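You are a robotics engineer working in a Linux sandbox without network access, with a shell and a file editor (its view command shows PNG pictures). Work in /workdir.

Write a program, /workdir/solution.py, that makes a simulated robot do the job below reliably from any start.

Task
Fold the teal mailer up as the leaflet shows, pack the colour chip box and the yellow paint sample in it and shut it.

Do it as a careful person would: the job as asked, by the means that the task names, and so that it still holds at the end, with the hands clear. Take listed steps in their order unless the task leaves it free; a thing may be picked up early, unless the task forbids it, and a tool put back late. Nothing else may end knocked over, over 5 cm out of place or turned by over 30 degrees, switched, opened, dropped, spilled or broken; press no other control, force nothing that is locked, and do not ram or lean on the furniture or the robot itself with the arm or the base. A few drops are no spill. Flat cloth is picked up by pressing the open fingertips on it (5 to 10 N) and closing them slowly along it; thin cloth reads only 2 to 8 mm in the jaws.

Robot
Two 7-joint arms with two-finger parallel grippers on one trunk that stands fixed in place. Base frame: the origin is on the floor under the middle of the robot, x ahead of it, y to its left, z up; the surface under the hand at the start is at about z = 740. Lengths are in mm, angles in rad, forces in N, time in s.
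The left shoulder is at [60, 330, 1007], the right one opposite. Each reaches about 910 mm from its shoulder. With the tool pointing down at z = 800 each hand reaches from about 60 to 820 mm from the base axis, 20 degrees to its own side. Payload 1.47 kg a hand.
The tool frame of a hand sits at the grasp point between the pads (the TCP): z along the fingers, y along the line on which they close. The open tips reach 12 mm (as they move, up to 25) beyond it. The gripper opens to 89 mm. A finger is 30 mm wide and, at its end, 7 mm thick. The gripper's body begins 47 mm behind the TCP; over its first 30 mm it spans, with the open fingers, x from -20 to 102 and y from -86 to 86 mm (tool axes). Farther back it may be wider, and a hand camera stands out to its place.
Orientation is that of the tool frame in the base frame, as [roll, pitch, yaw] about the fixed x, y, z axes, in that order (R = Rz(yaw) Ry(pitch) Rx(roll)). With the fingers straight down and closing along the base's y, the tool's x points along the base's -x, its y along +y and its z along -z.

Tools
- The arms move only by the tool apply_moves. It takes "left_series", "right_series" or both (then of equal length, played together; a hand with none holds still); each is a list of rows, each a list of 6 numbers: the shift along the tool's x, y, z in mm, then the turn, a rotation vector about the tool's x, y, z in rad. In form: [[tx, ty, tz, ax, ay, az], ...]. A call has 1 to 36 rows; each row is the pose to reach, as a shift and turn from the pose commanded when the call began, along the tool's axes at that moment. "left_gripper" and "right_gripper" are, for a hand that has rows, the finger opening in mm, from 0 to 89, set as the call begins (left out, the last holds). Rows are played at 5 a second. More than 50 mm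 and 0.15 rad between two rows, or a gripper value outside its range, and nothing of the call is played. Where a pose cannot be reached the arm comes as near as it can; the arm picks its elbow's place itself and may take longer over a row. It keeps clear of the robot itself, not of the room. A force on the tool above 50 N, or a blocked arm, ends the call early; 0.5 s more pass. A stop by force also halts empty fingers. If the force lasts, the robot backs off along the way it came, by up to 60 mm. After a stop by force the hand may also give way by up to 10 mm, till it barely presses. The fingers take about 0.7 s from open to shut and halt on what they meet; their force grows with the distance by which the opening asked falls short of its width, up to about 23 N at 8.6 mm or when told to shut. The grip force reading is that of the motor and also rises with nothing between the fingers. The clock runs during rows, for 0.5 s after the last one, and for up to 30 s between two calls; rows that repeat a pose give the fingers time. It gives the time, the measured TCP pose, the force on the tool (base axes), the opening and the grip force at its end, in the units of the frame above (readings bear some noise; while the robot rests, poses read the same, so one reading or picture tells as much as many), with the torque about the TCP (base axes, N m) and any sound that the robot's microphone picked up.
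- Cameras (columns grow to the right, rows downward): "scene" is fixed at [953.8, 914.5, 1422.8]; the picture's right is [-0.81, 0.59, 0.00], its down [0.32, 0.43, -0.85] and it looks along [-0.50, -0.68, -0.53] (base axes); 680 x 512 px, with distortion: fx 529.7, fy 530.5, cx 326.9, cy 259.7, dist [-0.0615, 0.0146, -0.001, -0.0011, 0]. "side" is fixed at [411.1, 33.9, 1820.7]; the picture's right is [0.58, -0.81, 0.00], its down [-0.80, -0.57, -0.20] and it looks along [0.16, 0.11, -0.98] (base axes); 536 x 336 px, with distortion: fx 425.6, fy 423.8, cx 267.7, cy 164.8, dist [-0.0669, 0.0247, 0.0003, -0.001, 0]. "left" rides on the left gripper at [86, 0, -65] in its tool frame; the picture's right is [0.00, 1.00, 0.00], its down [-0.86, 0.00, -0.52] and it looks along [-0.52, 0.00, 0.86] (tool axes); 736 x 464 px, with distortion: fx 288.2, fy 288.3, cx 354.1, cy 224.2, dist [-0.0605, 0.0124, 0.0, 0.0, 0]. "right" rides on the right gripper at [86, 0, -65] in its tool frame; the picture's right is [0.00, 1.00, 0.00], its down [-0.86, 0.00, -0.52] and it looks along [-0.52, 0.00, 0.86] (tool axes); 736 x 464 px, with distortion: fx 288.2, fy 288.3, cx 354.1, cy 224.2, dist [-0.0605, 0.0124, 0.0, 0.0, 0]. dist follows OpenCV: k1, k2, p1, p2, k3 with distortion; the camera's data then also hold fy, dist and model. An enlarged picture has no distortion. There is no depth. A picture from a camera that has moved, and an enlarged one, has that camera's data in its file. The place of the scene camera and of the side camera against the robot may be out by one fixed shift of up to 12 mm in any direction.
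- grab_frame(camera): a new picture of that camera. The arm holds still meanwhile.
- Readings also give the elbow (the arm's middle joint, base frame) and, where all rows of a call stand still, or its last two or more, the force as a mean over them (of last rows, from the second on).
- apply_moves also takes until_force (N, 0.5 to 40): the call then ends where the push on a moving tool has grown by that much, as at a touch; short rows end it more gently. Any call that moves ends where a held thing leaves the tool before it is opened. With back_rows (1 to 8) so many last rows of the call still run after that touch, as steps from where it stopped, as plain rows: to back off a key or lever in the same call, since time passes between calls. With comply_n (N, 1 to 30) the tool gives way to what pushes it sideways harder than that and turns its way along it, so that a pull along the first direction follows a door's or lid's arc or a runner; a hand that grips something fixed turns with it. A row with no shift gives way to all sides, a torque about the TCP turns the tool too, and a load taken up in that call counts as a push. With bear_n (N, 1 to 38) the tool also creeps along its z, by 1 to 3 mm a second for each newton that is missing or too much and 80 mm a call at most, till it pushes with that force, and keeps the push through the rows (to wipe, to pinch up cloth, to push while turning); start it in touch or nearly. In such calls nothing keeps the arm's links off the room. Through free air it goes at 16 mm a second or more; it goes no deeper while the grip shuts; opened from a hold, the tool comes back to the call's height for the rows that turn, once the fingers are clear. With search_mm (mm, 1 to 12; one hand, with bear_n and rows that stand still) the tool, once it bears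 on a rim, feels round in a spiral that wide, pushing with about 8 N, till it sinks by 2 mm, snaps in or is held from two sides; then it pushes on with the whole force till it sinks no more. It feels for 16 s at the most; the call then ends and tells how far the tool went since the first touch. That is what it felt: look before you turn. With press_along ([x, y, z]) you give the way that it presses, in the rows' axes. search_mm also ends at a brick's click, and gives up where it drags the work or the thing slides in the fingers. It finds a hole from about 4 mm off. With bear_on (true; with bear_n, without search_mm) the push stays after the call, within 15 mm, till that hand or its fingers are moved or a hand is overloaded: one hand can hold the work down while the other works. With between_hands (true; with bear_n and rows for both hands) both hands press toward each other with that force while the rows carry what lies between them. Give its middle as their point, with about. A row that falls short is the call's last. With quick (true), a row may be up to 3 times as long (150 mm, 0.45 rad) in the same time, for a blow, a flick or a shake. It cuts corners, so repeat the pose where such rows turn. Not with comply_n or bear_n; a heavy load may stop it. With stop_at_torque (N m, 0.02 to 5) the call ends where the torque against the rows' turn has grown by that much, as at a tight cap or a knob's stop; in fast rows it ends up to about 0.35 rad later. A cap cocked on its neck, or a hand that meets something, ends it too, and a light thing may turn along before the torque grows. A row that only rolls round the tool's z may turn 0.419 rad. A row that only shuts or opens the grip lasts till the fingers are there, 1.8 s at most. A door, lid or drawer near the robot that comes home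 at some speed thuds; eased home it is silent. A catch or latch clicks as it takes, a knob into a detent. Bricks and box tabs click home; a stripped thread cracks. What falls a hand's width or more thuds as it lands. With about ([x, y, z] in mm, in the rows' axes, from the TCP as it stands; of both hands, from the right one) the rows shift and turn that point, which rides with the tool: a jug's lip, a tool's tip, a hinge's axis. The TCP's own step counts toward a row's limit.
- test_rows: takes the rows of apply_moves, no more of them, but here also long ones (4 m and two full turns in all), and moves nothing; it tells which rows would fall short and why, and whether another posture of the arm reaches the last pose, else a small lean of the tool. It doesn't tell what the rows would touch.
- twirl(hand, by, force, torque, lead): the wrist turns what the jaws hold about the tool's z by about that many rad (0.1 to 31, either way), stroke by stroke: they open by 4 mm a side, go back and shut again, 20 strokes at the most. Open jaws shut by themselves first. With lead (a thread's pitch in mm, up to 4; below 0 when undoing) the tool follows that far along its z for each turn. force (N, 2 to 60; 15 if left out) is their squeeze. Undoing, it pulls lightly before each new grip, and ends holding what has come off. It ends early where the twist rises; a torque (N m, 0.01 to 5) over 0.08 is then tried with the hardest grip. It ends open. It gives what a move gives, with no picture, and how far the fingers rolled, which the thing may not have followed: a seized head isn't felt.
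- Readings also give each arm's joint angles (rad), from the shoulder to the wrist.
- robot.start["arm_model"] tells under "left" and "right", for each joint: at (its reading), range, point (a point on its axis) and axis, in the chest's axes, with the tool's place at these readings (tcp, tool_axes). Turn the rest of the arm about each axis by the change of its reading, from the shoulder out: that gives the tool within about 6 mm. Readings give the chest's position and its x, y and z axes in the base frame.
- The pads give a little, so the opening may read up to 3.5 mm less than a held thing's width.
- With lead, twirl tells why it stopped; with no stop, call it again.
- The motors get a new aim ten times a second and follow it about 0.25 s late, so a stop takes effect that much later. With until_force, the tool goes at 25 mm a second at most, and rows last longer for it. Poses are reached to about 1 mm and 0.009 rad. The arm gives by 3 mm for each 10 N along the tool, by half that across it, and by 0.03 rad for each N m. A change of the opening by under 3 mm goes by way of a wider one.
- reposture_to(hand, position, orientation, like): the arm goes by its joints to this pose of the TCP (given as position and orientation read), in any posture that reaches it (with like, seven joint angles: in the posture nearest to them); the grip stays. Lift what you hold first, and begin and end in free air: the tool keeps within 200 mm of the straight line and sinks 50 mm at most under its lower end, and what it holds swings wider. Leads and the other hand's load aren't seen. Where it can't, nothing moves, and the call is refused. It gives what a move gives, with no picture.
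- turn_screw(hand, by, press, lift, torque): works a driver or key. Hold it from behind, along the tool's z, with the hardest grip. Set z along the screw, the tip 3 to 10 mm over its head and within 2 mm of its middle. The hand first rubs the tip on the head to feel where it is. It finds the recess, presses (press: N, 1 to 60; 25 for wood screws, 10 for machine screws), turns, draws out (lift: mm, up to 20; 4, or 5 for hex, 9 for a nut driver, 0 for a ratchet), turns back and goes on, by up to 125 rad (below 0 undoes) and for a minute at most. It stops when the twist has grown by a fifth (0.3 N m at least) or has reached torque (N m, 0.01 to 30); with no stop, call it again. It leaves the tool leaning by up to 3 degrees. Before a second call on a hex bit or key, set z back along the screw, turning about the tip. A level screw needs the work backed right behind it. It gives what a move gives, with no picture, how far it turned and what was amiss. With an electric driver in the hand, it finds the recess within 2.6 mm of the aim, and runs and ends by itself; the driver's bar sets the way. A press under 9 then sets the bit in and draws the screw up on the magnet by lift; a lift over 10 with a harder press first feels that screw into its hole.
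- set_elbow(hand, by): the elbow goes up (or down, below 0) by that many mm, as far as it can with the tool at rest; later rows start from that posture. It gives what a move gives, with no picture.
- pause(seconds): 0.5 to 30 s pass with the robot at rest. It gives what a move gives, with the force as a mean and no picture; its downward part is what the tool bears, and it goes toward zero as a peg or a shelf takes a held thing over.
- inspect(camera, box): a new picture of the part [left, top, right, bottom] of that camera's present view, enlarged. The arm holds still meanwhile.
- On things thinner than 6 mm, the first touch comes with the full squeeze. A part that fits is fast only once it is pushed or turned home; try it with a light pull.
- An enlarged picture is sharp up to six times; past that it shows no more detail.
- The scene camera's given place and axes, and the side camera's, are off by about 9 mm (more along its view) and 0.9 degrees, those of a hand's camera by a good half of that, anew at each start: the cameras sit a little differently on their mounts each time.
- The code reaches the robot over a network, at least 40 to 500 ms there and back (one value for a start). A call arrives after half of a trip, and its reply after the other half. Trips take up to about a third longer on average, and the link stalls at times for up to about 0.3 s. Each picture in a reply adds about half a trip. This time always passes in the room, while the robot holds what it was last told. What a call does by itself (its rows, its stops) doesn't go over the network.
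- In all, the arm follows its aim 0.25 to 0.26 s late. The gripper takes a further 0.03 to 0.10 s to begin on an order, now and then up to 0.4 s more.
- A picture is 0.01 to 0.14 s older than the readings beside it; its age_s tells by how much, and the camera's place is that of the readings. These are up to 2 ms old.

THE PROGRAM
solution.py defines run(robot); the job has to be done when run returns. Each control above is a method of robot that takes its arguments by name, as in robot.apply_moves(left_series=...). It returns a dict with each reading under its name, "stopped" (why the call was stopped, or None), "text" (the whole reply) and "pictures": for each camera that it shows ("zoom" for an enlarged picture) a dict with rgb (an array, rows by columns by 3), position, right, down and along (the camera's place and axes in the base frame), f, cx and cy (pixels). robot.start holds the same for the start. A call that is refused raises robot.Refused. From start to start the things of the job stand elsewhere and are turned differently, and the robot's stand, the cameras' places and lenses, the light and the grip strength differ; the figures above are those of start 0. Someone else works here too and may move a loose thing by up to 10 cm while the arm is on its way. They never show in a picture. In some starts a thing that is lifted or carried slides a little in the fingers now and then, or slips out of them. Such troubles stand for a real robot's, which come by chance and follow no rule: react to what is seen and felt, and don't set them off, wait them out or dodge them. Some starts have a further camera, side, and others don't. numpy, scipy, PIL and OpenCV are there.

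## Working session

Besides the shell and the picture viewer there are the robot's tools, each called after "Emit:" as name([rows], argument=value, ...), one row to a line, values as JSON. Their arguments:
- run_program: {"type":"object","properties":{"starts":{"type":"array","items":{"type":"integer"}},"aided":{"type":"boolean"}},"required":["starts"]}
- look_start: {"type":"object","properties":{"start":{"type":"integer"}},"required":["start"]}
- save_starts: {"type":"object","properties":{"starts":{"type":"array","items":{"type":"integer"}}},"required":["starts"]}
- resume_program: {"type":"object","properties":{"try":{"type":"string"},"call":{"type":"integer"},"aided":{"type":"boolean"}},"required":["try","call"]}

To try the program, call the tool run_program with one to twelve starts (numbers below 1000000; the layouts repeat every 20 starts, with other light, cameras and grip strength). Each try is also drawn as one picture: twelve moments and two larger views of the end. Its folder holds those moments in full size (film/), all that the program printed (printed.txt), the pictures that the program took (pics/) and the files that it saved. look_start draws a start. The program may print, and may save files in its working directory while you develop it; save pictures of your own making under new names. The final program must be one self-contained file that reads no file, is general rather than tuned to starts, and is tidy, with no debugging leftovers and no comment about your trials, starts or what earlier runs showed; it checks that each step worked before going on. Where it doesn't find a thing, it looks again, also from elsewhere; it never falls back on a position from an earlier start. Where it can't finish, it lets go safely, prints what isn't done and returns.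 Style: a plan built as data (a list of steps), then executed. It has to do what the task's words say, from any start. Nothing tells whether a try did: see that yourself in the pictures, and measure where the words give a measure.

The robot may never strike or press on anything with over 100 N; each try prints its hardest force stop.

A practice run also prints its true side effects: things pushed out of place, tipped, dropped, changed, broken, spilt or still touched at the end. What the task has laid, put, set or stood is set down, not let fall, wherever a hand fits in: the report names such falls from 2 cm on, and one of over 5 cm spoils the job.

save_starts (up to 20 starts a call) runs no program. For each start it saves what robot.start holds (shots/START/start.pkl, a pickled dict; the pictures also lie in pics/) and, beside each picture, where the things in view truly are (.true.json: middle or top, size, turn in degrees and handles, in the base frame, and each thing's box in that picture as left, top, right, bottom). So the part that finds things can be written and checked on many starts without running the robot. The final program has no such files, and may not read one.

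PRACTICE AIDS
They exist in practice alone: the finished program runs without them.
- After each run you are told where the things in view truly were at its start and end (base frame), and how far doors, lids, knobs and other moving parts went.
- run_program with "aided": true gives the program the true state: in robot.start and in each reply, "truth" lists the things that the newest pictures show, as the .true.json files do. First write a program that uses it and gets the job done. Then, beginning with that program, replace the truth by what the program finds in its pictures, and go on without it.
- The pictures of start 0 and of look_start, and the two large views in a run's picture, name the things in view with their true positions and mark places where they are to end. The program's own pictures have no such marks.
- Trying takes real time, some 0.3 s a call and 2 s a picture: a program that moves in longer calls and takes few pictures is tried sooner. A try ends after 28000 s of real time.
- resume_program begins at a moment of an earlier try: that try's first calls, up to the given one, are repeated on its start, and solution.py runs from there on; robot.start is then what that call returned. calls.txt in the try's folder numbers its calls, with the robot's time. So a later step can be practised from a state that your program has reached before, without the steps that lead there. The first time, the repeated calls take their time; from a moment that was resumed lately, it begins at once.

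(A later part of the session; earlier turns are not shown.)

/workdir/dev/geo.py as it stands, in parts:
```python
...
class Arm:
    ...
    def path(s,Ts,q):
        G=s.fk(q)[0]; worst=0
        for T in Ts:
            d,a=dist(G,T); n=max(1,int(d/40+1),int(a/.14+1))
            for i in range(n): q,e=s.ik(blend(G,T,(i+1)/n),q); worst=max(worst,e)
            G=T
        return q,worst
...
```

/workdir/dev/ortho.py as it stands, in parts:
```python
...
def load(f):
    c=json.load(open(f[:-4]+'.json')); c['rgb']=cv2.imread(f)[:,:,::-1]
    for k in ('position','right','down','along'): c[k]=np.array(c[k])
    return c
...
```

View /workdir/runs/071_start200/film.png

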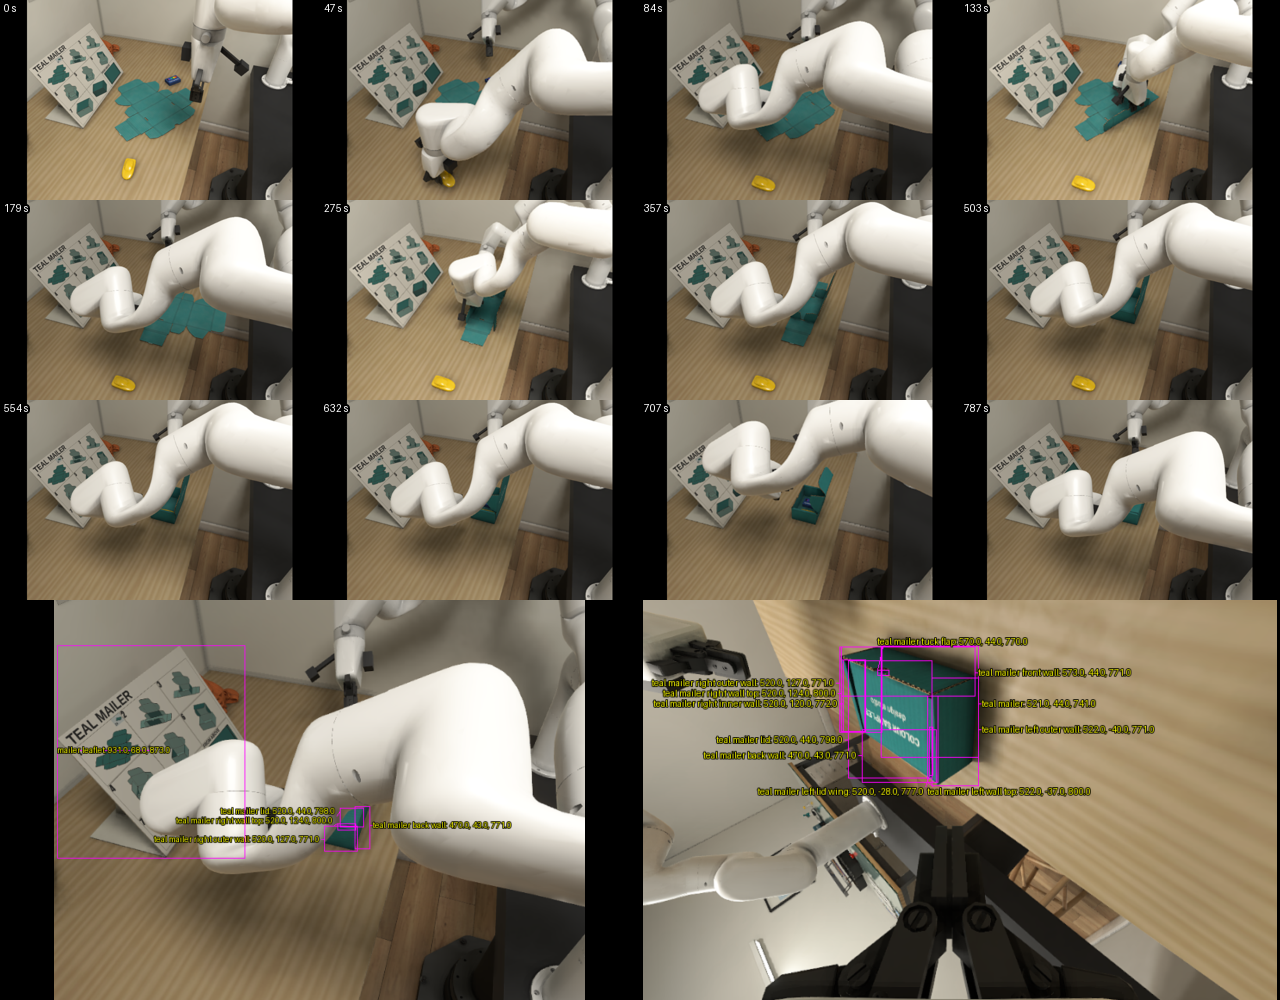

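```bash
cd /workdir && for d in runs/071_*; do echo $d $(ls $d/pics/*.png | xargs -n1 basename | sed 's/.png//' | tail -22 | tr '\n' ' '); done
```

```text
runs/071_start200 341_scene 342_side 349_left 359_left 360_right 361_scene 362_side 368_right 378_left 379_right 380_scene 381_side 385_left 401_left 402_right 403_scene 404_side 408_left 439_left 440_right 441_scene 442_side
runs/071_start201 349_scene 350_side 356_left 366_left 367_right 368_scene 369_side 376_right 387_left 388_right 389_scene 390_side 394_left 411_left 412_right 413_scene 414_side 418_left 448_left 449_right 450_scene 451_side
runs/071_start202 324_scene 325_side 331_left 341_left 342_right 343_scene 344_side 350_right 360_left 361_right 362_scene 363_side 367_left 383_left 384_right 385_scene 386_side 390_left 420_left 421_right 422_scene 423_side
runs/071_start203 354_scene 355_side 361_left 371_left 372_right 373_scene 374_side 381_right 392_left 393_right 394_scene 395_side 399_left 416_left 417_right 418_scene 419_side 423_left 452_left 453_right 454_scene 455_side
runs/071_start204 333_scene 334_side 341_left 352_left 353_right 354_scene 355_side 361_right 372_left 373_right 374_scene 375_side 379_left 397_left 398_right 399_scene 400_side 404_left 434_left 435_right 436_scene 437_side
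runs/071_start205 325_scene 326_side 332_left 342_left 343_right 344_scene 345_side 352_right 363_left 364_right 365_scene 366_side 370_left 387_left 388_right 389_scene 390_side 394_left 423_left 424_right 425_scene 426_side
runs/071_start206 323_scene 324_side 330_left 340_left 341_right 342_scene 343_side 350_right 360_left 361_right 362_scene 363_side 367_left 384_left 385_right 386_scene 387_side 391_left 421_left 422_right 423_scene 424_side
runs/071_start207 346_scene 347_side 354_left 364_left 365_right 366_scene 367_side 373_right 383_left 384_right 385_scene 386_side 390_left 406_left 407_right 408_scene 409_side 413_left 442_left 443_right 444_scene 445_side
runs/071_start208 323_scene 324_side 331_left 342_left 343_right 344_scene 345_side 351_right 361_left 362_right 363_scene 364_side 368_left 384_left 385_right 386_scene 387_side 391_left 420_left 421_right 422_scene 423_side
runs/071_start209 343_scene 344_side 350_left 360_left 361_right 362_scene 363_side 370_right 381_left 382_right 383_scene 384_side 388_left 405_left 406_right 407_scene 408_side 412_left 442_left 443_right 444_scene 445_side
```

```bash
cd /workdir && cat > dev/endsheet.py <<'E'
import sys,glob,os,json
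import numpy as np
from PIL import Image, ImageDraw
no=sys.argv[1]
runs=sorted(glob.glob(f'/workdir/runs/{no}_*'))
def crop(f,P=(520,44,785),half=125):
    j=json.load(open(f[:-4]+'.json')); im=Image.open(f).convert('RGB')
    d=np.array(P)-np.array(j['position']); z=d@np.array(j['along'])
    u=j['cx']+j['f']*(d@np.array(j['right']))/z; v=j['cy']+j['f']*(d@np.array(j['down']))/z
    r=j['f']*half/z
    return im.crop((int(u-r),int(v-r),int(u+r),int(v+r))).resize((300,300),Image.LANCZOS)
def sheet(sel,name):
    W=Image.new('RGB',(1500,300*len(sel)*((len(runs)+4)//5)))
    for k,r in enumerate(runs):
        for s,(cam,i) in enumerate(sel):
            f=sorted(glob.glob(r+f'/pics/*_{cam}.png'))[i]
            c=crop(f); ImageDraw.Draw(c).text((4,4),r[-3:]+' '+os.path.basename(f),fill=(255,255,0))
            W.paste(c,((k%5)*300,((k//5)*len(sel)+s)*300))
    W.save('/workdir/v/'+name,quality=90)
sheet([('left',-5),('right',-3)],'packed.jpg')
sheet([('left',-1),('right',-1)],'end.jpg')
E
python3 dev/endsheet.py 071
```

```text
(no output)
```

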